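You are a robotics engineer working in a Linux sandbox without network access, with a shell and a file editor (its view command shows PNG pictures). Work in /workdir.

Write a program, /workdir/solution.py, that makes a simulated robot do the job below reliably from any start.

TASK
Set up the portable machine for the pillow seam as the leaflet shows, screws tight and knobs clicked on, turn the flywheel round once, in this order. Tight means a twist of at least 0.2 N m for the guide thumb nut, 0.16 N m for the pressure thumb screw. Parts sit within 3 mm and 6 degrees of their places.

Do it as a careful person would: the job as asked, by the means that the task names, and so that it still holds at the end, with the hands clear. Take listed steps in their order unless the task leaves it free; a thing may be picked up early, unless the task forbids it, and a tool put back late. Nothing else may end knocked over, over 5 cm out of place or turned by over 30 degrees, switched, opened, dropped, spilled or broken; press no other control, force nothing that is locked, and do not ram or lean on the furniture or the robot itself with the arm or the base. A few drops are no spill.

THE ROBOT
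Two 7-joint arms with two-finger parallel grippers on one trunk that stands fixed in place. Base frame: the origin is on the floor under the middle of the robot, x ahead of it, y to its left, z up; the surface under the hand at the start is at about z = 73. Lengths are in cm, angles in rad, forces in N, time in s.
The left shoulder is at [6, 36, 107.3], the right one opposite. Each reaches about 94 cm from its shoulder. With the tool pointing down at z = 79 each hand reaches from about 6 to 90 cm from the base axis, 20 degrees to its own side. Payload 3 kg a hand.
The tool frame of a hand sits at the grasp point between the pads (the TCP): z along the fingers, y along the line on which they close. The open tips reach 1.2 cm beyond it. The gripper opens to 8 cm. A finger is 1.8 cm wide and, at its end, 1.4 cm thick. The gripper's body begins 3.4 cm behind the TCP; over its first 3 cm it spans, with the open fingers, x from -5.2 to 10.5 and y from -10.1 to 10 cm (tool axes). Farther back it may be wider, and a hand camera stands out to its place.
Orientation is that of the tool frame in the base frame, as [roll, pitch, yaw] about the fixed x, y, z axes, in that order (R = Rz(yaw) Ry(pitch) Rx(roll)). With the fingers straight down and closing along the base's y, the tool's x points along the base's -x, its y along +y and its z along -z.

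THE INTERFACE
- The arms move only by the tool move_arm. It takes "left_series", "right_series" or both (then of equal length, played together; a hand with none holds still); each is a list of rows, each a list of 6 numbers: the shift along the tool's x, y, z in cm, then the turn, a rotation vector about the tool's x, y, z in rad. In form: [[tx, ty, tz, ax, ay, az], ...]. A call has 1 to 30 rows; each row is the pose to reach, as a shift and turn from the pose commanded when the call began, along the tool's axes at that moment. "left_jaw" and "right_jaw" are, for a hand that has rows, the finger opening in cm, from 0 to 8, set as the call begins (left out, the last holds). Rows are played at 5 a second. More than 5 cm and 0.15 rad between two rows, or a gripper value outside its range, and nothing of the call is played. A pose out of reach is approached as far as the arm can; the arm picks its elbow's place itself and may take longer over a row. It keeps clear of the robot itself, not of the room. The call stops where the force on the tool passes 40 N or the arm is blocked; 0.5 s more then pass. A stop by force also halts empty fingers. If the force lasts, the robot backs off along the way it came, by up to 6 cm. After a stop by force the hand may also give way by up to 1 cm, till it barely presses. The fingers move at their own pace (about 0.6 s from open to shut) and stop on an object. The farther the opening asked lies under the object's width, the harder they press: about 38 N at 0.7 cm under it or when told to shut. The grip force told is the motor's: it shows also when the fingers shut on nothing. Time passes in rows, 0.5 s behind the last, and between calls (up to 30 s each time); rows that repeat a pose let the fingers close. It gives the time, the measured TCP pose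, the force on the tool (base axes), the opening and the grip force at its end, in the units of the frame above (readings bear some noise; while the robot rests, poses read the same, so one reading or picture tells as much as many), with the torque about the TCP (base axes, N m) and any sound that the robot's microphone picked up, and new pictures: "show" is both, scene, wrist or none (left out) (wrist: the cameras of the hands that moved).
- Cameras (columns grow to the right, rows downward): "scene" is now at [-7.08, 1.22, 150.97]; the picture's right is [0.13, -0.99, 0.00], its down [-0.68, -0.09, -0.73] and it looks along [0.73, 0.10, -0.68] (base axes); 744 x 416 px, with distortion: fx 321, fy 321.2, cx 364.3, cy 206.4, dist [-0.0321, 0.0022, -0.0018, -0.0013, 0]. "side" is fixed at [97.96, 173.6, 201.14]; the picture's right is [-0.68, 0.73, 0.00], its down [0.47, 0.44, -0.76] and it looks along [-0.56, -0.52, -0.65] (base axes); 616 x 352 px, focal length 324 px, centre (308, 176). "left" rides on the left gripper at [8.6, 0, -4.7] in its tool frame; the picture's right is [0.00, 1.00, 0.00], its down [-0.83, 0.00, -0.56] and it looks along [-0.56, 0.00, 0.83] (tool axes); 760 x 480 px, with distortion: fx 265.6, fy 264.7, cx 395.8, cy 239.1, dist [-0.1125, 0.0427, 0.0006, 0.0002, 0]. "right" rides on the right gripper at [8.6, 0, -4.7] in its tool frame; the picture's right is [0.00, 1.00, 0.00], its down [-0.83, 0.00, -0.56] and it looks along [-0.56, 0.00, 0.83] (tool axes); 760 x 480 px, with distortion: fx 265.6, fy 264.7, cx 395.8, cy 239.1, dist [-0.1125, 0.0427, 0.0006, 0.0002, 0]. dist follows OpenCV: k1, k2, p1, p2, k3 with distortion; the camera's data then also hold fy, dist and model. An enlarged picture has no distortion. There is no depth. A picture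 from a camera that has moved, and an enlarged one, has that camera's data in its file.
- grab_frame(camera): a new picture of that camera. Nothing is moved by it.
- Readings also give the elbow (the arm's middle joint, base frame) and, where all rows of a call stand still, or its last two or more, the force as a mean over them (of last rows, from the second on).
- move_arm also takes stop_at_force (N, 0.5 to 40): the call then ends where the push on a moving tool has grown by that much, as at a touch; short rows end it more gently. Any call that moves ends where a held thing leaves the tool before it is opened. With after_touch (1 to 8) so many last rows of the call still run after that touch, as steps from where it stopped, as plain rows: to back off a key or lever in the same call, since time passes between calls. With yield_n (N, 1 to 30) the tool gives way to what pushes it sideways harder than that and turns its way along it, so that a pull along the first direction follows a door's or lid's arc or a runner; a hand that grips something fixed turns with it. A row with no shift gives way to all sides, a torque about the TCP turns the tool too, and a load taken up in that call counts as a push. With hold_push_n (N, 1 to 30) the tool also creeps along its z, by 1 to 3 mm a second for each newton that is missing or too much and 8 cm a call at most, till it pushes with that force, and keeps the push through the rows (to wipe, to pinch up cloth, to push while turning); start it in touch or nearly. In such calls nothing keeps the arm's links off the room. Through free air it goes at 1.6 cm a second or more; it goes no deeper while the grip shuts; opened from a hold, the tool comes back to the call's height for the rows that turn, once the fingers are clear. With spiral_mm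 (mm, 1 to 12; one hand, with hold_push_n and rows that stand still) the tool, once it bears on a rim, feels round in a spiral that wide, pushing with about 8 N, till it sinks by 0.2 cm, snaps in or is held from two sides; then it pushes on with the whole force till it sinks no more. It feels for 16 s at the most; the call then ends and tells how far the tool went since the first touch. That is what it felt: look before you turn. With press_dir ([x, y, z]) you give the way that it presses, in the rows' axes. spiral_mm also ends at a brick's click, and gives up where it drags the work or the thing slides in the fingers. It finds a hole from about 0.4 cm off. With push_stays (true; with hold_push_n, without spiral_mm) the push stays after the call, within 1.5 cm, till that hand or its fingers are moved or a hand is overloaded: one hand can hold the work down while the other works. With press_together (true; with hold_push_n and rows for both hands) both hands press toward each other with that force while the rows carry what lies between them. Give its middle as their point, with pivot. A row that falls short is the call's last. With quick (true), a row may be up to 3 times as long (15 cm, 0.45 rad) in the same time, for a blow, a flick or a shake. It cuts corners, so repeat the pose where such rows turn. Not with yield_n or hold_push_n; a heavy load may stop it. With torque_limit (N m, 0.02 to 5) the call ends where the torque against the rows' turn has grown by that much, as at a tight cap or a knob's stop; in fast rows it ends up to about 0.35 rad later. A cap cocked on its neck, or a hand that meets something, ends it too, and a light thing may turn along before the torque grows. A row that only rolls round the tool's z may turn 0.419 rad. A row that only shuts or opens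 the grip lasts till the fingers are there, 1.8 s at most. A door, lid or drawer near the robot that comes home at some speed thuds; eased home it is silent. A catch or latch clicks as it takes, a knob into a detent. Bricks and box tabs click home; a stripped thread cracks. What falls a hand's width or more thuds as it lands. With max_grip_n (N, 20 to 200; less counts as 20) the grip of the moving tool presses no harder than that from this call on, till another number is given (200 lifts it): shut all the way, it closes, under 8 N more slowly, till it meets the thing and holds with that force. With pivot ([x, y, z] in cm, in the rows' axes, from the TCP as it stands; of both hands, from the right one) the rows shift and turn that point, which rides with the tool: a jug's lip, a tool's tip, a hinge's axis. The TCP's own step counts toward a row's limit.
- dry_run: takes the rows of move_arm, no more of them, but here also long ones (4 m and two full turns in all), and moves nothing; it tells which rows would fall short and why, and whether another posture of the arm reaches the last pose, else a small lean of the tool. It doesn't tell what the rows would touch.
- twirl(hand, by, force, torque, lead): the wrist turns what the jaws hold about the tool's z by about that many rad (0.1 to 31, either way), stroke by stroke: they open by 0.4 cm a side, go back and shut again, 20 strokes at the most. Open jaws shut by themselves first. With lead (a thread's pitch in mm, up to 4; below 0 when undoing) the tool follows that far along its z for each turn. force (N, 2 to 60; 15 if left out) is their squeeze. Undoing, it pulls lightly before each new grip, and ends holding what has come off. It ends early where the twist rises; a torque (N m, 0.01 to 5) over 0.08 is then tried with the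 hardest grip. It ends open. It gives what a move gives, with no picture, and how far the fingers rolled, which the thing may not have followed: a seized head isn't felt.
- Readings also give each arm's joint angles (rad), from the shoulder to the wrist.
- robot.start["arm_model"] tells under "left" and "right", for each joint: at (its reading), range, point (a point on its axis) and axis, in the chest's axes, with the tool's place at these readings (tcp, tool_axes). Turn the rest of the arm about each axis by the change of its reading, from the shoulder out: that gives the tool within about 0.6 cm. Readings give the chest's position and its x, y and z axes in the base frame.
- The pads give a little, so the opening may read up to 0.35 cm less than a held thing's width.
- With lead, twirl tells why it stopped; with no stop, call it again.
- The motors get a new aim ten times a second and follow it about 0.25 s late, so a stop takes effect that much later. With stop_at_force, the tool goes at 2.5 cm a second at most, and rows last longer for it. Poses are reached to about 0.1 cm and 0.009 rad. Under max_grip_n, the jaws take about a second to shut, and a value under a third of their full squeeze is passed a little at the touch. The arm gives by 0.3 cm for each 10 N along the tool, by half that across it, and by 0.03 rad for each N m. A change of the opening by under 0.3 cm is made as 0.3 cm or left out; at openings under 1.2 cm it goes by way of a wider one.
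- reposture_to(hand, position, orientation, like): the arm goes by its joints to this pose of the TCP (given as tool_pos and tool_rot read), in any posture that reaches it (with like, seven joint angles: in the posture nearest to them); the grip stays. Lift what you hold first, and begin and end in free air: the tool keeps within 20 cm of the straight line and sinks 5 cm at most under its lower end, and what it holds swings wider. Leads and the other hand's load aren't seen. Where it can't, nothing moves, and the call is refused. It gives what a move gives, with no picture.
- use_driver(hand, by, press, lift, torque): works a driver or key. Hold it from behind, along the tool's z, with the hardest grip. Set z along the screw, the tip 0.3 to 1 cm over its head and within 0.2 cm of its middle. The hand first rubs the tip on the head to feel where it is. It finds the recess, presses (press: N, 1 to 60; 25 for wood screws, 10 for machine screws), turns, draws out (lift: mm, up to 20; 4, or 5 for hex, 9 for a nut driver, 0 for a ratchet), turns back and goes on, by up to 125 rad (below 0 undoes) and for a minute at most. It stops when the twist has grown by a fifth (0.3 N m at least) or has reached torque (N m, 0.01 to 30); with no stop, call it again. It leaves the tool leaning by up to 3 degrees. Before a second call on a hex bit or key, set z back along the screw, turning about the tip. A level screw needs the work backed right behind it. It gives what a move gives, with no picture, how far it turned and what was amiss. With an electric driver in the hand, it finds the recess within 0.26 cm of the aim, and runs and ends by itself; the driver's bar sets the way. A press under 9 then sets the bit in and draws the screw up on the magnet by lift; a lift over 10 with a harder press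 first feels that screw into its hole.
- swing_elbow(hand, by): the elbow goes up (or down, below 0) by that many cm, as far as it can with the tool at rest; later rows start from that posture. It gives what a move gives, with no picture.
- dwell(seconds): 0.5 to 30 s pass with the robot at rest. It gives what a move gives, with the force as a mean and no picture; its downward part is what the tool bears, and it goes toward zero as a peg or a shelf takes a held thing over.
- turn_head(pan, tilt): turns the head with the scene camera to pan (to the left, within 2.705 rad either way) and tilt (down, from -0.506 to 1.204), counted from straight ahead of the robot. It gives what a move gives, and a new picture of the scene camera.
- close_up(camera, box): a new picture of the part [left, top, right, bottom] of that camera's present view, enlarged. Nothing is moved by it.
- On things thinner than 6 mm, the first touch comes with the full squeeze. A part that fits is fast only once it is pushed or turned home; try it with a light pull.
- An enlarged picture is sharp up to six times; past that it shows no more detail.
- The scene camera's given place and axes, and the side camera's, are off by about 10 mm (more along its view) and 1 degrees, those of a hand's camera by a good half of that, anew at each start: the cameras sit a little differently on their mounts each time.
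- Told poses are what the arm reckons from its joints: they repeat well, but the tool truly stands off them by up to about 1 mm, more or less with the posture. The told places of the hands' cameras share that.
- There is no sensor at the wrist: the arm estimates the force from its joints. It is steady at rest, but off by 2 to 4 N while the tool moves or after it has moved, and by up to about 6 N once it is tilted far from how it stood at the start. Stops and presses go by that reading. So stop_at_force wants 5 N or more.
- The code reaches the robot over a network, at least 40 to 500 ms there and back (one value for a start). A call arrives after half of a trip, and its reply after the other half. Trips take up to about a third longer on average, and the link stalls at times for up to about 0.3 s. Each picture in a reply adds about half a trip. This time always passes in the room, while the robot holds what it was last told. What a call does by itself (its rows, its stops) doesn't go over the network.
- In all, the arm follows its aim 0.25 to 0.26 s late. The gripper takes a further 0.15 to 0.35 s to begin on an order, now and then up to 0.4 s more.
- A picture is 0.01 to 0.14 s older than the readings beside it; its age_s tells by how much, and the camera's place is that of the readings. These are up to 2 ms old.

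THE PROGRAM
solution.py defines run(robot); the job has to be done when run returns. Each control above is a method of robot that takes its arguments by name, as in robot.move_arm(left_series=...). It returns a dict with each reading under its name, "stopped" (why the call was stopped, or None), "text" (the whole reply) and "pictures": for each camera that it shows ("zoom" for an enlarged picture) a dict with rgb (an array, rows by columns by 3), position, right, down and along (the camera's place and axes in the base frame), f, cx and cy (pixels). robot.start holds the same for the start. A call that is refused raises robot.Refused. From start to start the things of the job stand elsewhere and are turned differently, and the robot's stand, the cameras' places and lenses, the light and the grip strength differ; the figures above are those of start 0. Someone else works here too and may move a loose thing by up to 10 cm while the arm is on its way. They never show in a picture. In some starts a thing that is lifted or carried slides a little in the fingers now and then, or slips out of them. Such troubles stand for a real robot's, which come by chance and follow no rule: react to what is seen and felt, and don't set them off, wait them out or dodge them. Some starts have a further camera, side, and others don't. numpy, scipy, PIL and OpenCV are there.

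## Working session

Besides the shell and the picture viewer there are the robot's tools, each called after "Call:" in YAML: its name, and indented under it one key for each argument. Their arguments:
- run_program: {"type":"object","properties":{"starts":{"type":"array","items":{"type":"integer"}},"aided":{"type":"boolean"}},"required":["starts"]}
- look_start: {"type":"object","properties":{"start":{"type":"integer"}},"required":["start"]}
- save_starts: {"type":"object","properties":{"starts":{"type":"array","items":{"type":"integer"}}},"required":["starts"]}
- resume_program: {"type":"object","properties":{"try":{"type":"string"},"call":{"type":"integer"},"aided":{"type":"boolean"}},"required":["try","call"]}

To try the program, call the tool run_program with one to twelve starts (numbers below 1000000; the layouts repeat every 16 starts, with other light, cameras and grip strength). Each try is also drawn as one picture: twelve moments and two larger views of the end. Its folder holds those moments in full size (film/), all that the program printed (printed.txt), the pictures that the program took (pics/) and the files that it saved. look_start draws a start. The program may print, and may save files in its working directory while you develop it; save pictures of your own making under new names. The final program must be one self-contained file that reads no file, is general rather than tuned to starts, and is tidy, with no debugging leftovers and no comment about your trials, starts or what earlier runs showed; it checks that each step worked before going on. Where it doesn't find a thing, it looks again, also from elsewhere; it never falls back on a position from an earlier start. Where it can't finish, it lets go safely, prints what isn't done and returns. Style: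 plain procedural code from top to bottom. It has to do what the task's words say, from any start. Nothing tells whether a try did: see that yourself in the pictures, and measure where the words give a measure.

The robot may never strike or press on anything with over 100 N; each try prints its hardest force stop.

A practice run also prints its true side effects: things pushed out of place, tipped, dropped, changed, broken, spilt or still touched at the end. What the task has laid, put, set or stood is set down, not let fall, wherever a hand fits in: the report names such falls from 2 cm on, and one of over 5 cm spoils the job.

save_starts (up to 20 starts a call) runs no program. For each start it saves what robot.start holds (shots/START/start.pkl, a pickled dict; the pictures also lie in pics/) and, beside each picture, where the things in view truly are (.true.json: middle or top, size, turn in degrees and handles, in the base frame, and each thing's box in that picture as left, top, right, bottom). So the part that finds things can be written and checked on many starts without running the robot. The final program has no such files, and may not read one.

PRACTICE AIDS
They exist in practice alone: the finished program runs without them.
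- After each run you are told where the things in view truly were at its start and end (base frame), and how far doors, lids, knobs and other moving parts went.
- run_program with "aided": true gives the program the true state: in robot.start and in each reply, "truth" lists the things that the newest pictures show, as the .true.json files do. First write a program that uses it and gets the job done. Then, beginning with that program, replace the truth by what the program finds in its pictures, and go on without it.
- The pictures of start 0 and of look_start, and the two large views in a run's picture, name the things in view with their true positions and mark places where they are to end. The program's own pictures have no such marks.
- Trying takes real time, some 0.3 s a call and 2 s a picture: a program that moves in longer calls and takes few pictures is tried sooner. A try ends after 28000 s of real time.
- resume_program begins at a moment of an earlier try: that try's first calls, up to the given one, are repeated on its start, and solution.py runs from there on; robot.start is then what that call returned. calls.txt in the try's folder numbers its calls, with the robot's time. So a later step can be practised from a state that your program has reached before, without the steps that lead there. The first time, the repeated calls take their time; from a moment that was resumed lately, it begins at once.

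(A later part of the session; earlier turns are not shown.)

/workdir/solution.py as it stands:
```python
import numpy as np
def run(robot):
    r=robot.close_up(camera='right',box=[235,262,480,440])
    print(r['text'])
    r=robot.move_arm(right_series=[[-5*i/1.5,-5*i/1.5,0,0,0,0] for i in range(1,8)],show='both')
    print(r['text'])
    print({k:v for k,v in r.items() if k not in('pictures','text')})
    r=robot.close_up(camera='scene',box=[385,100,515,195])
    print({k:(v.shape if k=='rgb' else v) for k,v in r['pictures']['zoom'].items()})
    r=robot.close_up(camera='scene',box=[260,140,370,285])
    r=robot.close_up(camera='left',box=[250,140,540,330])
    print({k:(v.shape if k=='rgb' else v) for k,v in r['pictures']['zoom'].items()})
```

```bash
cd /workdir; ls -R runs; cat runs/002_start0/calls.txt; head -c 3000 runs/002_start0/printed.txt
```

```text
runs:
002_start0

runs/002_start0:
calls.txt
film
film.png
pics
printed.txt
solution.py

runs/002_start0/film:
00_0s.png
01_0s.png
02_0s.png
03_3s.png
04_3s.png
05_3s.png
06_3s.png
07_3s.png
08_3s.png
09_6s.png
10_6s.png
11_6s.png

runs/002_start0/pics:
000_left.json
000_left.png
000_right.json
000_right.png
000_scene.json
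000_scene.png
000_side.json
000_side.png
001_zoom.json
001_zoom.png
002_right.json
002_right.png
002_scene.json
002_scene.png
003_zoom.json
003_zoom.png
004_zoom.json
004_zoom.png
005_zoom.json
005_zoom.png
1 0.3 s close_up
2 3.2 s move_arm
3 4.1 s close_up
4 4.8 s close_up
5 5.5 s close_up
2.47 times; it has an f, cx and cy of its own
time: 3.2
left_tool_pos: [44.12, 38.39, 105.53]
left_tool_rot: [-3.141, -0.002, -3.14]
left_ft_force: [-0.6, -0.2, 0.0]
left_ft_torque: [0.03, -0.06, -0.01]
left_grip_width: 8.0
left_gripper_force: 0.0
left_joint angles: [-0.099, -0.494, 0.035, 2.608, 0.019, 1.03, -0.077]
left_elbow: [-1.71, 35.0, 139.01]
right_tool_pos: [81.73, -26.36, 111.4]
right_tool_rot: [3.141, 0.0, -3.141]
right_ft_force: [0.8, 0.7, 0.1]
right_ft_torque: [-0.01, 0.07, 0.02]
right_grip_width: 8.0
right_gripper_force: 0.1
right_joint angles: [0.134, 0.96, -0.028, 0.473, 0.023, 1.707, 0.122]
right_elbow: [36.4, -32.1, 118.69]
right hand out of reach, approached as far as the arm can: row 7 (row 7: the arm is stretched; short by 3.3 cm and 0.0 rad)
right joints allow a turn about the tool's z of: [1.92, -3.84]
chest position: [-0.0, -0.01, 107.28]
chest axes: [[1.0, 0.0, 0.0], [0.0, 1.0, 0.0], [0.0, 0.0, 1.0]]
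head pan, tilt: [0.131, 0.749]
{'stopped': None, 'time': 3.2, 'left_tool_pos': [44.12, 38.39, 105.53], 'left_tool_rot': [-3.141, -0.002, -3.14], 'left_ft_force': [-0.6, -0.2, 0.0], 'left_ft_torque': [0.03, -0.06, -0.01], 'left_grip_width': 8.0, 'left_gripper_force': 0.0, 'left_joint angles': [-0.099, -0.494, 0.035, 2.608, 0.019, 1.03, -0.077], 'left_elbow': [-1.71, 35.0, 139.01], 'right_tool_pos': [81.73, -26.36, 111.4], 'right_tool_rot': [3.141, 0.0, -3.141], 'right_ft_force': [0.8, 0.7, 0.1], 'right_ft_torque': [-0.01, 0.07, 0.02], 'right_grip_width': 8.0, 'right_gripper_force': 0.1, 'right_joint angles': [0.134, 0.96, -0.028, 0.473, 0.023, 1.707, 0.122], 'right_elbow': [36.4, -32.1, 118.69], 'right hand out of reach, approached as far as the arm can': 'row 7 (row 7: the arm is stretched; short by 3.3 cm and 0.0 rad)', "right joints allow a turn about the tool's z of": [1.92, -3.84], 'chest position': [-0.0, -0.01, 107.28], 'chest axes': [[1.0, 0.0, 0.0], [0.0, 1.0, 0.0], [0.0, 0.0, 1.0]], 'head pan, tilt': [0.131, 0.749], 'truth': [{'name': 'portable machine', 'centre': [62.8, 28.0, 84.2], 'size': [35.8, 14.0, 22.4], 'yaw': 1.0, 'tilt': 0, 'foot_top_z': [73.0, 95.4]}, {'name': 'bobbin case', 'centre': [51.8, 43.0, 74.4], 'size': [3.4, 3.4, 1.4], 'yaw': -90.0, 'tilt': 0, 'foot_top_z': [73.7, 75.0]}, {'name': 'wound bobbin', 'centre': [56.5, 50.5, 74.3], 'size': [2.0, 2.0, 1.2], 'yaw': 9.0, 'tilt': 0, 'foot_top_z': [73.7, 74.8]}, {'name': 'throat plate', 'centre': [61.3, 43.5, 74.7], 'size': [5.6, 10.6, 0.5], 'yaw': -90.0, 'tilt': 0, 'foot_top_z': [74.5, 75.0]}, {'name': 'bobbin cover', 'centre': [51.8, 54.7, 74.5], 'size': [3.9, 3.9, 1.6], 'yaw': -90.0, 'tilt': 0, 'foot_top_z': [73.7, 75.3]}, {'name': 'half-inch edge guide', 'centre': [72.6, 44.0, 74.3], 'size': [6.3,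 7.2, 1.2], 'yaw': -90.0, 'tilt': 0, 'foot_top_z': [73.7, 74.9]}, {'name': 'bed extension', 'centre': [69.2, 54.0, 75.6], 'size': [4.3, 14.0, 3.8], 'yaw': -90.0, 'tilt': 0, 'foot_top_z': [73.7, 77.5]}, {'name': 'spool felt', 'centre': [66.8, -13.5, 74.7], 'size
```

View /workdir/runs/002_start0/film.png

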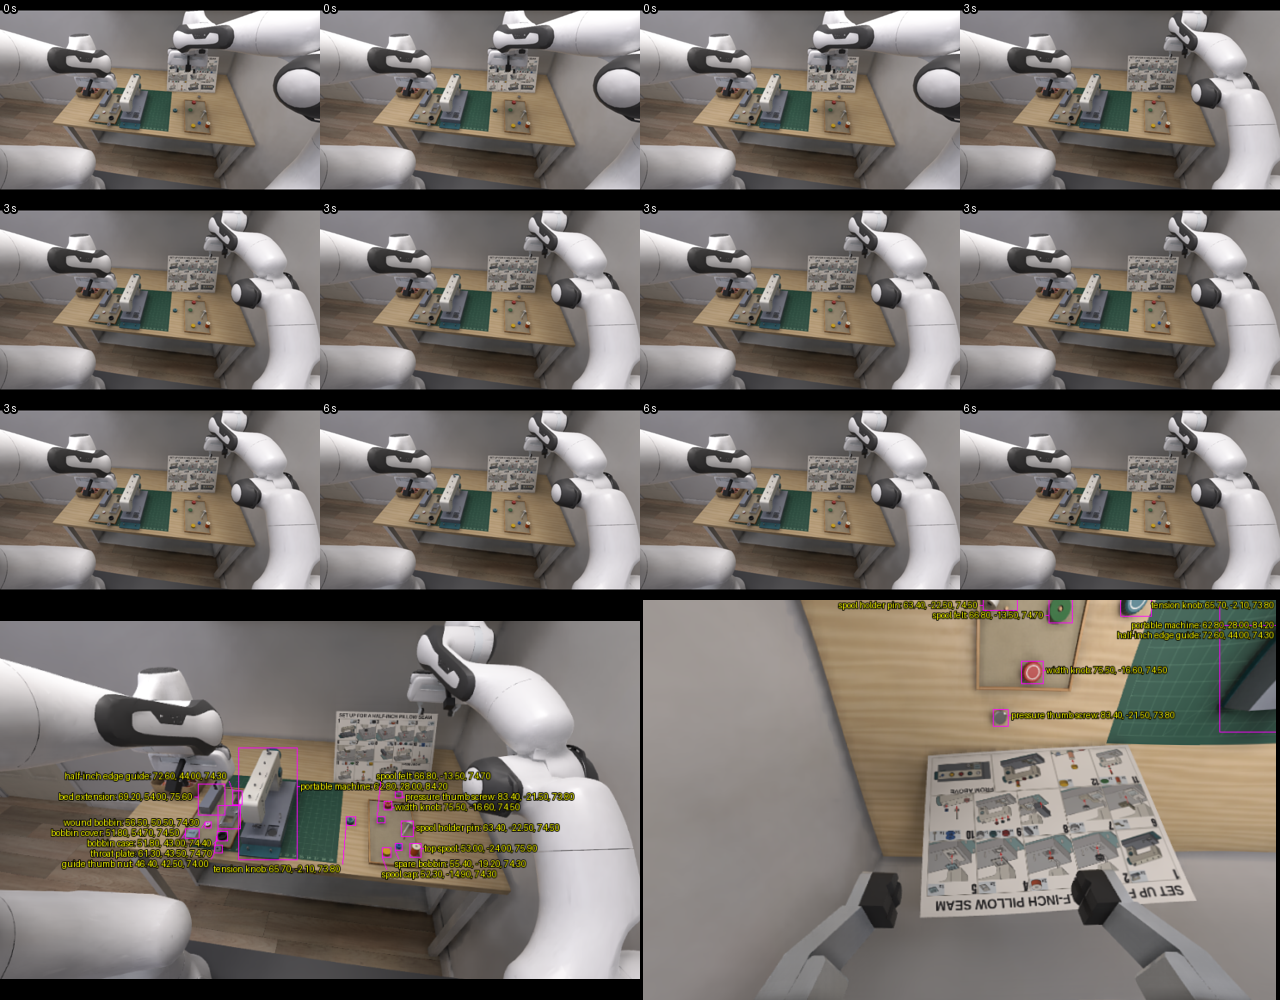

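```bash
cd /workdir; mkdir -p dev; cat > dev/base0.py <<'E'
import numpy as np, cv2, pickle
from scipy.spatial.transform import Rotation as Rot
class S: pass
def Rm(rpy): return Rot.from_euler('xyz',rpy).as_matrix()
def init(robot):
    S.robot=robot; S.last=robot.start
    S.cmd={h:(np.array(robot.start[h+'_tool_pos']),Rm(robot.start[h+'_tool_rot'])) for h in('left','right')}
def pose(h): return np.array(S.last[h+'_tool_pos']),Rm(S.last[h+'_tool_rot'])
DOWN=np.diag([-1.,1,-1])
def down(yaw=0,pitch=0):
    return Rot.from_euler('z',yaw,degrees=True).as_matrix()@Rot.from_euler('y',-pitch,degrees=True).as_matrix()@DOWN
def go(h,p,R=None,jaw=None,step=4.5,**kw):
    p0,R0=pose(h); p=np.array(p,float)
    if R is None: R=R0
    d=R0.T@(p-p0); w=Rot.from_matrix(R0.T@R).as_rotvec()
    n=int(max(1,np.ceil(np.linalg.norm(d)/step),np.ceil(np.linalg.norm(w)/0.14)))
    if n>30:
        go(h,(p+p0)/2,R0@Rot.from_rotvec(w/2).as_matrix(),jaw,step,**kw); return go(h,p,R,jaw,step,**kw)
    a={h+'_series':[list(map(float,np.r_[d,w]*i/n)) for i in range(1,n+1)]}
    if jaw is not None: a[h+'_jaw']=jaw
    S.last=S.robot.move_arm(**a,**kw)
    extra={k:v for k,v in S.last.items() if not(k.startswith('left_') or k.startswith('right_') or k in('text','pictures','truth','chest position','chest axes','head pan, tilt'))}
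    print('go',h,np.round(p,2),'->',S.last[h+'_tool_pos'],S.last[h+'_ft_force'],S.last[h+'_grip_width'],extra)
    return S.last
def proj(c,P):
    d=np.atleast_2d(P)-c['position']; z=d@c['along']; x=d@c['right']/z; y=d@c['down']/z
    if 'dist' in c:
        k1,k2,p1,p2,k3=c['dist']; r=x*x+y*y; g=1+k1*r+k2*r*r+k3*r**3
        x,y=x*g+2*p1*x*y+p2*(r+2*x*x),y*g+p1*(r+2*y*y)+2*p2*x*y
    return np.c_[c['cx']+c['f']*x,c['cy']+c.get('fy',c['f'])*y]
E
cat dev/base0.py > solution.py; cat >> solution.py <<'E'
def run(robot):
    init(robot)
    go('right',[76,-11,103],down(0,38))
    r=robot.grab_frame(camera='right')
    for y in (60,150,240):
      for x in (180,330,480):
        robot.close_up(camera='right',box=[x,y,x+170,y+107])
E
```

```text
(no output)
```

Call:
run_program:
  starts: [0]
  aided: true

```text
start 0: the program ran to its end; ended at 9 s after 11 calls; force stops 0; side effects: none; picture: runs/003_start0/film.png
truly, at the start (base frame, cm): portable machine middle [62.8, 28.0, 84.2], turned 1.0 degrees; bobbin case middle [51.8, 43.0, 74.4], turned -90.0 degrees; wound bobbin middle [56.5, 50.5, 74.3], turned 9.0 degrees; throat plate middle [61.3, 43.5, 74.7], turned -90.0 degrees; bobbin cover middle [51.8, 54.7, 74.5], turned -90.0 degrees; half-inch edge guide middle [72.6, 44.0, 74.3], turned -90.0 degrees; bed extension middle [69.2, 54.0, 75.6], turned -90.0 degrees; spool felt middle [66.8, -13.5, 74.7], turned -90.0 degrees; top spool middle [53.0, -24.0, 75.9], turned 144.0 degrees; spare bobbin middle [55.4, -19.2, 74.3], turned -5.0 degrees; guide thumb nut middle [46.4, 42.5, 74.0], turned 92.0 degrees; pressure thumb screw middle [83.4, -21.5, 73.8], turned 113.0 degrees; tension knob middle [65.7, -2.1, 73.8], turned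 170.0 degrees; width knob middle [75.5, -16.6, 74.5], turned -126.0 degrees; spool holder pin middle [63.4, -22.5, 74.5], turned -148.0 degrees; spool cap middle [52.3, -14.9, 74.3], turned 59.0 degrees
truly, at the end (base frame, cm): portable machine middle [62.8, 28.0, 84.2], turned 1.0 degrees; bobbin case middle [51.8, 43.0, 74.4], turned -90.0 degrees; wound bobbin middle [56.5, 50.5, 74.3], turned 9.0 degrees; throat plate middle [61.3, 43.5, 74.7], turned -90.0 degrees; bobbin cover middle [51.8, 54.7, 74.5], turned -90.0 degrees; half-inch edge guide middle [72.6, 44.0, 74.3], turned -90.0 degrees; bed extension middle [69.2, 54.0, 75.6], turned -90.0 degrees; spool felt middle [66.8, -13.5, 74.7], turned -90.0 degrees; top spool middle [53.0, -24.0, 75.9], turned 144.0 degrees; spare bobbin middle [55.4, -19.2, 74.3], turned -5.0 degrees; guide thumb nut middle [46.4, 42.5, 74.0], turned 92.0 degrees; pressure thumb screw middle [83.4, -21.5, 73.8], turned 113.0 degrees; tension knob middle [65.7, -2.1, 73.8], turned 170.0 degrees; width knob middle [75.5, -16.6, 74.5], turned -126.0 degrees; spool holder pin middle [63.4, -22.5, 74.5], turned -148.0 degrees; spool cap middle [52.3, -14.9, 74.3], turned 59.0 degrees
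go right [ 76. -11. 103.] -> [76.01, -11.08, 103.02] [0.4, 0.7, 0.3] 8.0 {'stopped': None, 'time': 1.9, "right joints allow a turn about the tool's z of": [2.269, -4.712]}
```

View /workdir/runs/003_start0/pics/002_right.png

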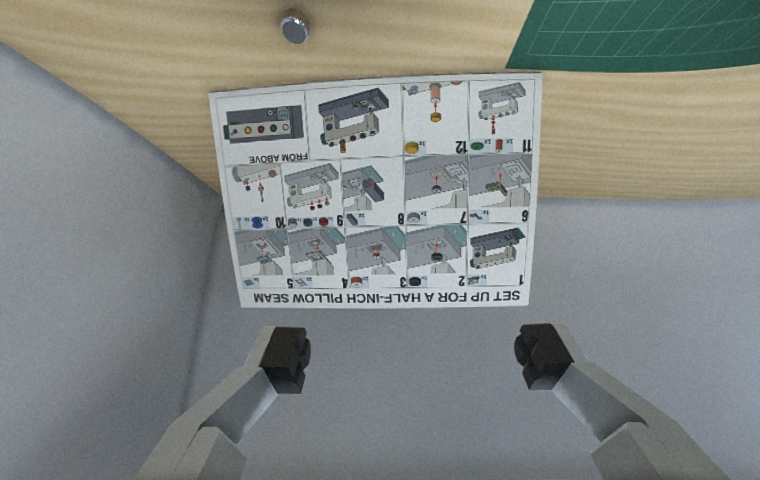

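```bash
cd /workdir; cat dev/base0.py > solution.py; cat >> solution.py <<'E'
def run(robot):
    init(robot)
    go('right',[76,-11,103],down(0,38))
    for y in (222,150,75):
      for x in (410,310,205):
        robot.close_up(camera='right',box=[x,y,x+135,y+85])
E
```

```text
(no output)
```

Call:
run_program:
  starts: [0]
  aided: true

```text
start 0: the program ran to its end; ended at 8 s after 10 calls; force stops 0; side effects: none; picture: runs/004_start0/film.png
truly, at the start (base frame, cm): portable machine middle [62.8, 28.0, 84.2], turned 1.0 degrees; bobbin case middle [51.8, 43.0, 74.4], turned -90.0 degrees; wound bobbin middle [56.5, 50.5, 74.3], turned 9.0 degrees; throat plate middle [61.3, 43.5, 74.7], turned -90.0 degrees; bobbin cover middle [51.8, 54.7, 74.5], turned -90.0 degrees; half-inch edge guide middle [72.6, 44.0, 74.3], turned -90.0 degrees; bed extension middle [69.2, 54.0, 75.6], turned -90.0 degrees; spool felt middle [66.8, -13.5, 74.7], turned -90.0 degrees; top spool middle [53.0, -24.0, 75.9], turned 144.0 degrees; spare bobbin middle [55.4, -19.2, 74.3], turned -5.0 degrees; guide thumb nut middle [46.4, 42.5, 74.0], turned 92.0 degrees; pressure thumb screw middle [83.4, -21.5, 73.8], turned 113.0 degrees; tension knob middle [65.7, -2.1, 73.8], turned 170.0 degrees; width knob middle [75.5, -16.6, 74.5], turned -126.0 degrees; spool holder pin middle [63.4, -22.5, 74.5], turned -148.0 degrees; spool cap middle [52.3, -14.9, 74.3], turned 59.0 degrees
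truly, at the end (base frame, cm): portable machine middle [62.8, 28.0, 84.2], turned 1.0 degrees; bobbin case middle [51.8, 43.0, 74.4], turned -90.0 degrees; wound bobbin middle [56.5, 50.5, 74.3], turned 9.0 degrees; throat plate middle [61.3, 43.5, 74.7], turned -90.0 degrees; bobbin cover middle [51.8, 54.7, 74.5], turned -90.0 degrees; half-inch edge guide middle [72.6, 44.0, 74.3], turned -90.0 degrees; bed extension middle [69.2, 54.0, 75.6], turned -90.0 degrees; spool felt middle [66.8, -13.5, 74.7], turned -90.0 degrees; top spool middle [53.0, -24.0, 75.9], turned 144.0 degrees; spare bobbin middle [55.4, -19.2, 74.3], turned -5.0 degrees; guide thumb nut middle [46.4, 42.5, 74.0], turned 92.0 degrees; pressure thumb screw middle [83.4, -21.5, 73.8], turned 113.0 degrees; tension knob middle [65.7, -2.1, 73.8], turned 170.0 degrees; width knob middle [75.5, -16.6, 74.5], turned -126.0 degrees; spool holder pin middle [63.4, -22.5, 74.5], turned -148.0 degrees; spool cap middle [52.3, -14.9, 74.3], turned 59.0 degrees
go right [ 76. -11. 103.] -> [75.96, -11.06, 102.99] [0.3, 0.9, 0.5] 8.0 {'stopped': None, 'time': 1.9, "right joints allow a turn about the tool's z of": [2.269, -4.712]}
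```

```bash
cd /workdir; cat > dev/mont.py <<'E'
import sys,cv2,numpy as np
# usage: mont.py out cols scale rot files...
out,cols,scale,rot=sys.argv[1],int(sys.argv[2]),float(sys.argv[3]),int(sys.argv[4])
ims=[]
for f in sys.argv[5:]:
    im=cv2.imread(f)
    if rot: im=im[::-1,::-1].copy()
    im=cv2.resize(im,None,fx=scale,fy=scale,interpolation=cv2.INTER_AREA if scale<1 else cv2.INTER_CUBIC)
    cv2.putText(im,'/'.join(f.split('/')[-3::2]),(2,11),0,0.4,(0,255,255),1); ims.append(im)
h=max(i.shape[0] for i in ims); w=max(i.shape[1] for i in ims)
rows=(len(ims)+cols-1)//cols
M=np.zeros((rows*h,cols*w,3),np.uint8)
for k,i in enumerate(ims): M[k//cols*h:k//cols*h+i.shape[0],k%cols*w:k%cols*w+i.shape[1]]=i
cv2.imwrite(out,M)
E
P=runs/004_start0/pics; python3 dev/mont.py pics/a.png 2 1 1 $P/00[2-5]_zoom.png; python3 dev/mont.py pics/b.png 2 1 1 $P/00[6-9]_zoom.png $P/010_zoom.png
```

```text
(no output)
```

View /workdir/pics/a.png

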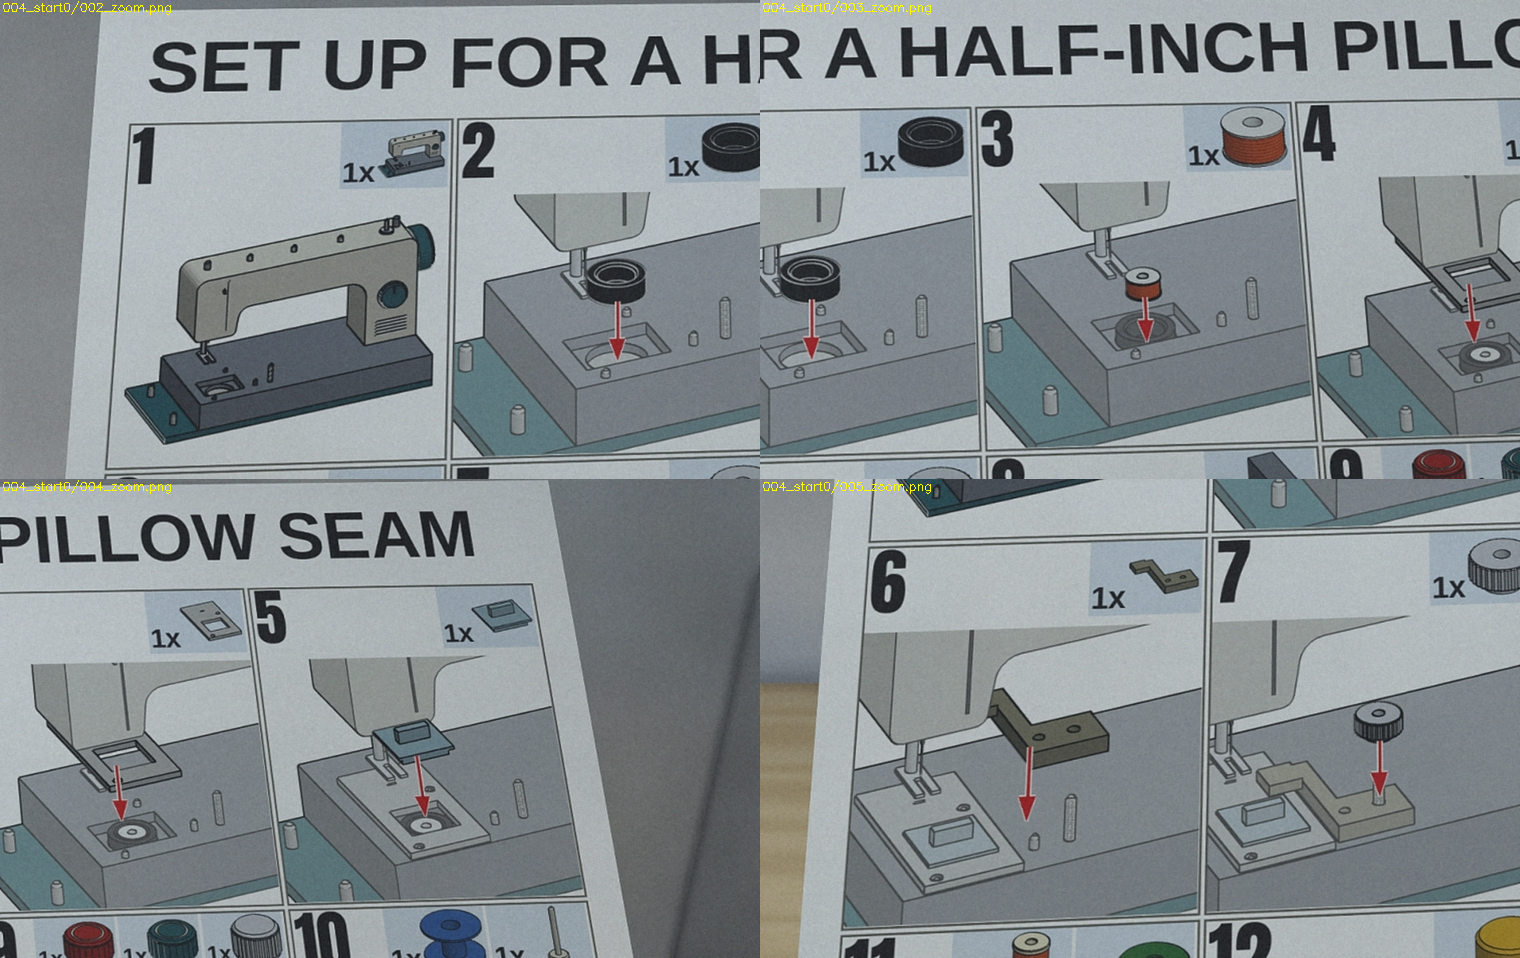

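View /workdir/pics/b.png

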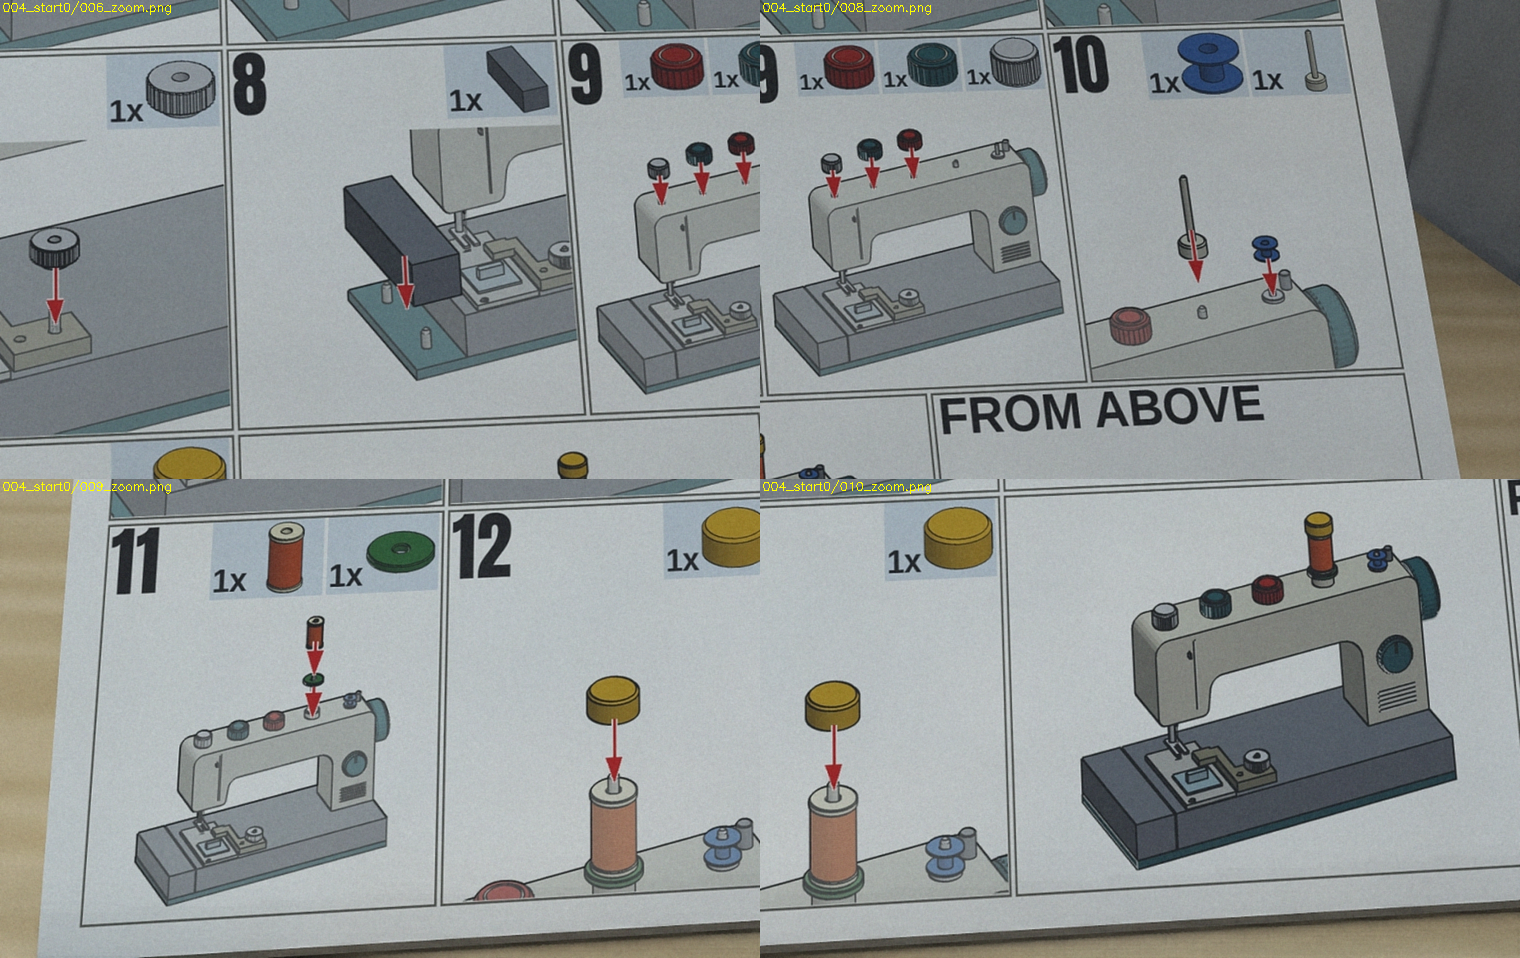

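```bash
cd /workdir; ls runs/004_start0/pics; python3 dev/mont.py pics/a.png 2 1 0 shots/{1,2,3,4,5,6,7,8}/pics/000_scene.png; for s in $(seq 0 15); do echo $s; cat shots/$s/pics/000_left.json; echo; cat shots/$s/pics/000_scene.json; echo; python3 -c "
import cv2;print([cv2.imread('shots/$s/pics/000_%s.png'%c).shape for c in('left','right','scene')])"; done
```

```text
000_left.json
000_left.png
000_right.json
000_right.png
000_scene.json
000_scene.png
000_side.json
000_side.png
002_zoom.json
002_zoom.png
003_zoom.json
003_zoom.png
004_zoom.json
004_zoom.png
005_zoom.json
005_zoom.png
006_zoom.json
006_zoom.png
008_zoom.json
008_zoom.png
009_zoom.json
009_zoom.png
010_zoom.json
010_zoom.png
011_zoom.json
011_zoom.png
0
{"position": [35.6, 38.46, 110.3], "right": [-0.0022, 1.0, 0.0003], "down": [0.8271, 0.0016, 0.5622], "along": [0.5622, 0.0014, -0.8271], "f": 265.6, "cx": 395.8, "cy": 239.1, "fy": 264.7, "dist": [-0.1125, 0.0427, 0.0006, 0.0002, 0], "model": "radial", "age_s": 0.124}
{"position": [-7.08, 1.22, 150.97], "right": [0.1302, -0.9915, 0.0], "down": [-0.6751, -0.0887, -0.7324], "along": [0.7262, 0.0954, -0.6809], "f": 321.0, "cx": 364.3, "cy": 206.4, "fy": 321.2, "dist": [-0.0321, 0.0022, -0.0018, -0.0013, 0], "model": "radial", "age_s": 0.123}
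[(480, 760, 3), (480, 760, 3), (416, 744, 3)]
1
{"position": [55.45, 17.68, 114.43], "right": [-0.0026, 1.0, 0.0013], "down": [0.828, 0.0015, 0.5608], "along": [0.5608, 0.0026, -0.828], "f": 265.6, "cx": 395.8, "cy": 239.1, "fy": 264.7, "dist": [-0.1125, 0.0427, 0.0006, 0.0002, 0], "model": "radial", "age_s": 0.047}
{"position": [-7.3, 0.06, 150.47], "right": [0.0064, -1.0, 0.0], "down": [-0.7197, -0.0046, -0.6943], "along": [0.6943, 0.0045, -0.7197], "f": 279.1, "cx": 364.3, "cy": 206.4, "fy": 279.4, "dist": [-0.0321, 0.0022, -0.0018, -0.0013, 0], "model": "radial", "age_s": 0.029}
[(480, 760, 3), (480, 760, 3), (416, 744, 3)]
2
{"position": [52.55, 28.47, 112.45], "right": [-0.0053, 1.0, 0.0009], "down": [0.8279, 0.0039, 0.5609], "along": [0.5609, 0.0037, -0.8279], "f": 265.6, "cx": 395.8, "cy": 239.1, "fy": 264.7, "dist": [-0.1125, 0.0427, 0.0006, 0.0002, 0], "model": "radial", "age_s": 0.03}
{"position": [-7.38, -0.65, 150.39], "right": [-0.0716, -0.9974, 0.0], "down": [-0.7237, 0.0519, -0.6882], "along": [0.6864, -0.0493, -0.7255], "f": 301.6, "cx": 364.3, "cy": 206.4, "fy": 301.8, "dist": [-0.0321, 0.0022, -0.0018, -0.0013, 0], "model": "radial", "age_s": 0.048}
[(480, 760, 3), (480, 760, 3), (416, 744, 3)]
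3
{"position": [36.64, 38.95, 112.67], "right": [-0.0008, 1.0, -0.001], "down": [0.8268, 0.0013, 0.5626], "along": [0.5626, -0.0004, -0.8268], "f": 265.6, "cx": 395.8, "cy": 239.1, "fy": 264.7, "dist": [-0.1125, 0.0427, 0.0006, 0.0002, 0], "model": "radial", "age_s": 0.043}
{"position": [-7.19, 1.51, 150.86], "right": [0.1611, -0.9869, 0.0], "down": [-0.6809, -0.1112, -0.7239], "along": [0.7144, 0.1166, -0.6899], "f": 295.5, "cx": 364.3, "cy": 206.4, "fy": 295.8, "dist": [-0.0321, 0.0022, -0.0018, -0.0013, 0], "model": "radial", "age_s": 0.043}
[(480, 760, 3), (480, 760, 3), (416, 744, 3)]
4
{"position": [47.06, 40.74, 119.59], "right": [0.0024, 1.0, 0.0015], "down": [0.8269, -0.0028, 0.5623], "along": [0.5623, -0.0002, -0.8269], "f": 265.6, "cx": 395.8, "cy": 239.1, "fy": 264.7, "dist": [-0.1125, 0.0427, 0.0006, 0.0002, 0], "model": "radial", "age_s": 0.043}
{"position": [-7.13, 1.03, 150.86], "right": [0.1102, -0.9939, 0.0], "down": [-0.6862, -0.0761, -0.7234], "along": [0.719, 0.0797, -0.6904], "f": 356.4, "cx": 364.3, "cy": 206.4, "fy": 356.7, "dist": [-0.0321, 0.0022, -0.0018, -0.0013, 0], "model": "radial", "age_s": 0.026}
[(480, 760, 3), (480, 760, 3), (416, 744, 3)]
5
{"position": [49.62, 23.47, 116.59], "right": [-0.0009, 1.0, -0.0005], "down": [0.8271, 0.001, 0.562], "along": [0.562, 0.0001, -0.8271], "f": 265.6, "cx": 395.8, "cy": 239.1, "fy": 264.7, "dist": [-0.1125, 0.0427, 0.0006, 0.0002, 0], "model": "radial", "age_s": 0.016}
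{"position": [-6.87, 0.33, 151.22], "right": [0.0354, -0.9994, 0.0], "down": [-0.6611, -0.0234, -0.7499], "along": [0.7494, 0.0265, -0.6616], "f": 331.3, "cx": 364.3, "cy": 206.4, "fy": 331.6, "dist": [-0.0321, 0.0022, -0.0018, -0.0013, 0], "model": "radial", "age_s": 0.042}
[(480, 760, 3), (480, 760, 3), (416, 744, 3)]
6
{"position": [47.04, 26.16, 111.75], "right": [0.001, 1.0, -0.0013], "down": [0.8276, -0.0001, 0.5613], "along": [0.5613, -0.0017, -0.8276], "f": 265.6, "cx": 395.8, "cy": 239.1, "fy": 264.7, "dist": [-0.1125, 0.0427, 0.0006, 0.0002, 0], "model": "radial", "age_s": 0.027}
{"position": [-7.3, -0.85, 150.54], "right": [-0.0931, -0.9957, 0.0], "down": [-0.7118, 0.0666, -0.6992], "along": [0.6962, -0.0651, -0.7149], "f": 350.1, "cx": 364.3, "cy": 206.4, "fy": 350.3, "dist": [-0.0321, 0.0022, -0.0018, -0.0013, 0], "model": "radial", "age_s": 0.032}
[(480, 760, 3), (480, 760, 3), (416, 744, 3)]
7
{"position": [39.83, 30.22, 119.48], "right": [-0.0015, 1.0, 0.0001], "down": [0.8266, 0.0012, 0.5628], "along": [0.5628, 0.0008, -0.8266], "f": 265.6, "cx": 395.8, "cy": 239.1, "fy": 264.7, "dist": [-0.1125, 0.0427, 0.0006, 0.0002, 0], "model": "radial", "age_s": 0.128}
{"position": [-7.37, 1.53, 150.57], "right": [0.168, -0.9858, 0.0], "down": [-0.7017, -0.1196, -0.7023], "along": [0.6924, 0.118, -0.7118], "f": 318.9, "cx": 364.3, "cy": 206.4, "fy": 319.1, "dist": [-0.0321, 0.0022, -0.0018, -0.0013, 0], "model": "radial", "age_s": 0.116}
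[(480, 760, 3), (480, 760, 3), (416, 744, 3)]
8
{"position": [43.85, 13.89, 115.77], "right": [-0.0006, 1.0, 0.0009], "down": [0.8275, -0.0001, 0.5614], "along": [0.5614, 0.0012, -0.8275], "f": 265.6, "cx": 395.8, "cy": 239.1, "fy": 264.7, "dist": [-0.1125, 0.0427, 0.0006, 0.0002, 0], "model": "radial", "age_s": 0.028}
{"position": [-7.38, 0.83, 150.42], "right": [0.0917, -0.9958, 0.0], "down": [-0.721, -0.0664, -0.6897], "along": [0.6868, 0.0633, -0.7241], "f": 288.5, "cx": 364.3, "cy": 206.4, "fy": 288.7, "dist": [-0.0321, 0.0022, -0.0018, -0.0013, 0], "model": "radial", "age_s": 0.044}
[(480, 760, 3), (480, 760, 3), (416, 744, 3)]
9
{"position": [43.04, 23.38, 116.32], "right": [0.0, 1.0, 0.0003], "down": [0.8275, -0.0002, 0.5615], "along": [0.5615, 0.0003, -0.8275], "f": 265.6, "cx": 395.8, "cy": 239.1, "fy": 264.7, "dist": [-0.1125, 0.0427, 0.0006, 0.0002, 0], "model": "radial", "age_s": 0.039}
{"position": [-7.16, 1.18, 150.82], "right": [0.1269, -0.9919, 0.0], "down": [-0.6872, -0.0879, -0.7211], "along": [0.7153, 0.0915, -0.6928], "f": 359.1, "cx": 364.3, "cy": 206.4, "fy": 359.4, "dist": [-0.0321, 0.0022, -0.0018, -0.0013, 0], "model": "radial", "age_s": 0.02}
[(480, 760, 3), (480, 760, 3), (416, 744, 3)]
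10
{"position": [42.35, 25.34, 109.39], "right": [-0.002, 1.0, 0.0002], "down": [0.8264, 0.0014, 0.5631], "along": [0.5631, 0.0013, -0.8264], "f": 265.6, "cx": 395.8, "cy": 239.1, "fy": 264.7, "dist": [-0.1125, 0.0427, 0.0006, 0.0002, 0], "model": "radial", "age_s": 0.026}
{"position": [-7.32, 0.8, 150.51], "right": [0.0883, -0.9961, 0.0], "down": [-0.7145, -0.0633, -0.6967], "along": [0.694, 0.0615, -0.7174], "f": 345.4, "cx": 364.3, "cy": 206.4, "fy": 345.7, "dist": [-0.0321, 0.0022, -0.0018, -0.0013, 0], "model": "radial", "age_s": 0.052}
[(480, 760, 3), (480, 760, 3), (416, 744, 3)]
11
{"position": [54.01, 20.01, 110.65], "right": [-0.0016, 1.0, 0.0004], "down": [0.8277, 0.0011, 0.5611], "along": [0.5611, 0.0012, -0.8277], "f": 265.6, "cx": 395.8, "cy": 239.1, "fy": 264.7, "dist": [-0.1125, 0.0427, 0.0006, 0.0002, 0], "model": "radial", "age_s": 0.05}
{"position": [-7.45, 1.58, 150.46], "right": [0.175, -0.9846, 0.0], "down": [-0.7098, -0.1261, -0.693], "along": [0.6823, 0.1212, -0.7209], "f": 304.2, "cx": 364.3, "cy": 206.4, "fy": 304.5, "dist": [-0.0321, 0.0022, -0.0018, -0.0013, 0], "model": "radial", "age_s": 0.033}
[(480, 760, 3), (480, 760, 3), (416, 744, 3)]
12
{"position": [42.36, 38.22, 120.08], "right": [-0.0016, 1.0, -0.0015], "down": [0.828, 0.0021, 0.5607], "along": [0.5607, -0.0003, -0.828], "f": 265.6, "cx": 395.8, "cy": 239.1, "fy": 264.7, "dist": [-0.1125, 0.0427, 0.0006, 0.0002, 0], "model": "radial", "age_s": 0.027}
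{"position": [-7.21, 1.63, 150.87], "right": [0.1743, -0.9847, 0.0], "down": [-0.6788, -0.1201, -0.7245], "along": [0.7134, 0.1262, -0.6893], "f": 358.0, "cx": 364.3, "cy": 206.4, "fy": 358.3, "dist": [-0.0321, 0.0022, -0.0018, -0.0013, 0], "model": "radial", "age_s": 0.029}
[(480, 760, 3), (480, 760, 3), (416, 744, 3)]
13
{"position": [56.36, 20.48, 109.85], "right": [0.0008, 1.0, -0.0002], "down": [0.8275, -0.0006, 0.5615], "along": [0.5615, -0.0006, -0.8275], "f": 265.6, "cx": 395.8, "cy": 239.1, "fy": 264.7, "dist": [-0.1125, 0.0427, 0.0006, 0.0002, 0], "model": "radial", "age_s": 0.032}
{"position": [-7.45, -0.18, 150.24], "right": [-0.0195, -0.9998, 0.0], "down": [-0.7368, 0.0144, -0.676], "along": [0.6758, -0.0132, -0.7369], "f": 323.7, "cx": 364.3, "cy": 206.4, "fy": 324.0, "dist": [-0.0321, 0.0022, -0.0018, -0.0013, 0], "model": "radial", "age_s": 0.032}
[(480, 760, 3), (480, 760, 3), (416, 744, 3)]
14
{"position": [36.38, 36.64, 114.21], "right": [-0.0007, 1.0, -0.0023], "down": [0.8274, 0.0019, 0.5617], "along": [0.5617, -0.0015, -0.8274], "f": 265.6, "cx": 395.8, "cy": 239.1, "fy": 264.7, "dist": [-0.1125, 0.0427, 0.0006, 0.0002, 0], "model": "radial", "age_s": 0.035}
{"position": [-7.84, 2.46, 150.18], "right": [0.2775, -0.9607, 0.0], "down": [-0.7122, -0.2057, -0.6712], "along": [0.6448, 0.1863, -0.7413], "f": 282.7, "cx": 364.3, "cy": 206.4, "fy": 283.0, "dist": [-0.0321, 0.0022, -0.0018, -0.0013, 0], "model": "radial", "age_s": 0.025}
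[(480, 760, 3), (480, 760, 3), (416, 744, 3)]
15
{"position": [54.37, 29.9, 112.99], "right": [0.0009, 1.0, -0.0012], "down": [0.8247, -0.0001, 0.5654], "along": [0.5654, -0.0014, -0.8247], "f": 265.6, "cx": 395.8, "cy": 239.1, "fy": 264.7, "dist": [-0.1125, 0.0427, 0.0006, 0.0002, 0], "model": "radial", "age_s": 0.031}
{"position": [-7.28, 1.71, 150.78], "right": [0.185, -0.9827, 0.0], "down": [-0.6841, -0.1288, -0.7179], "along": [0.7055, 0.1328, -0.6961], "f": 336.4, "cx": 364.3, "cy": 206.4, "fy": 336.7, "dist": [-0.0321, 0.0022, -0.0018, -0.0013, 0], "model": "radial", "age_s": 0.016}
[(480, 760, 3), (480, 760, 3), (416, 744, 3)]
```

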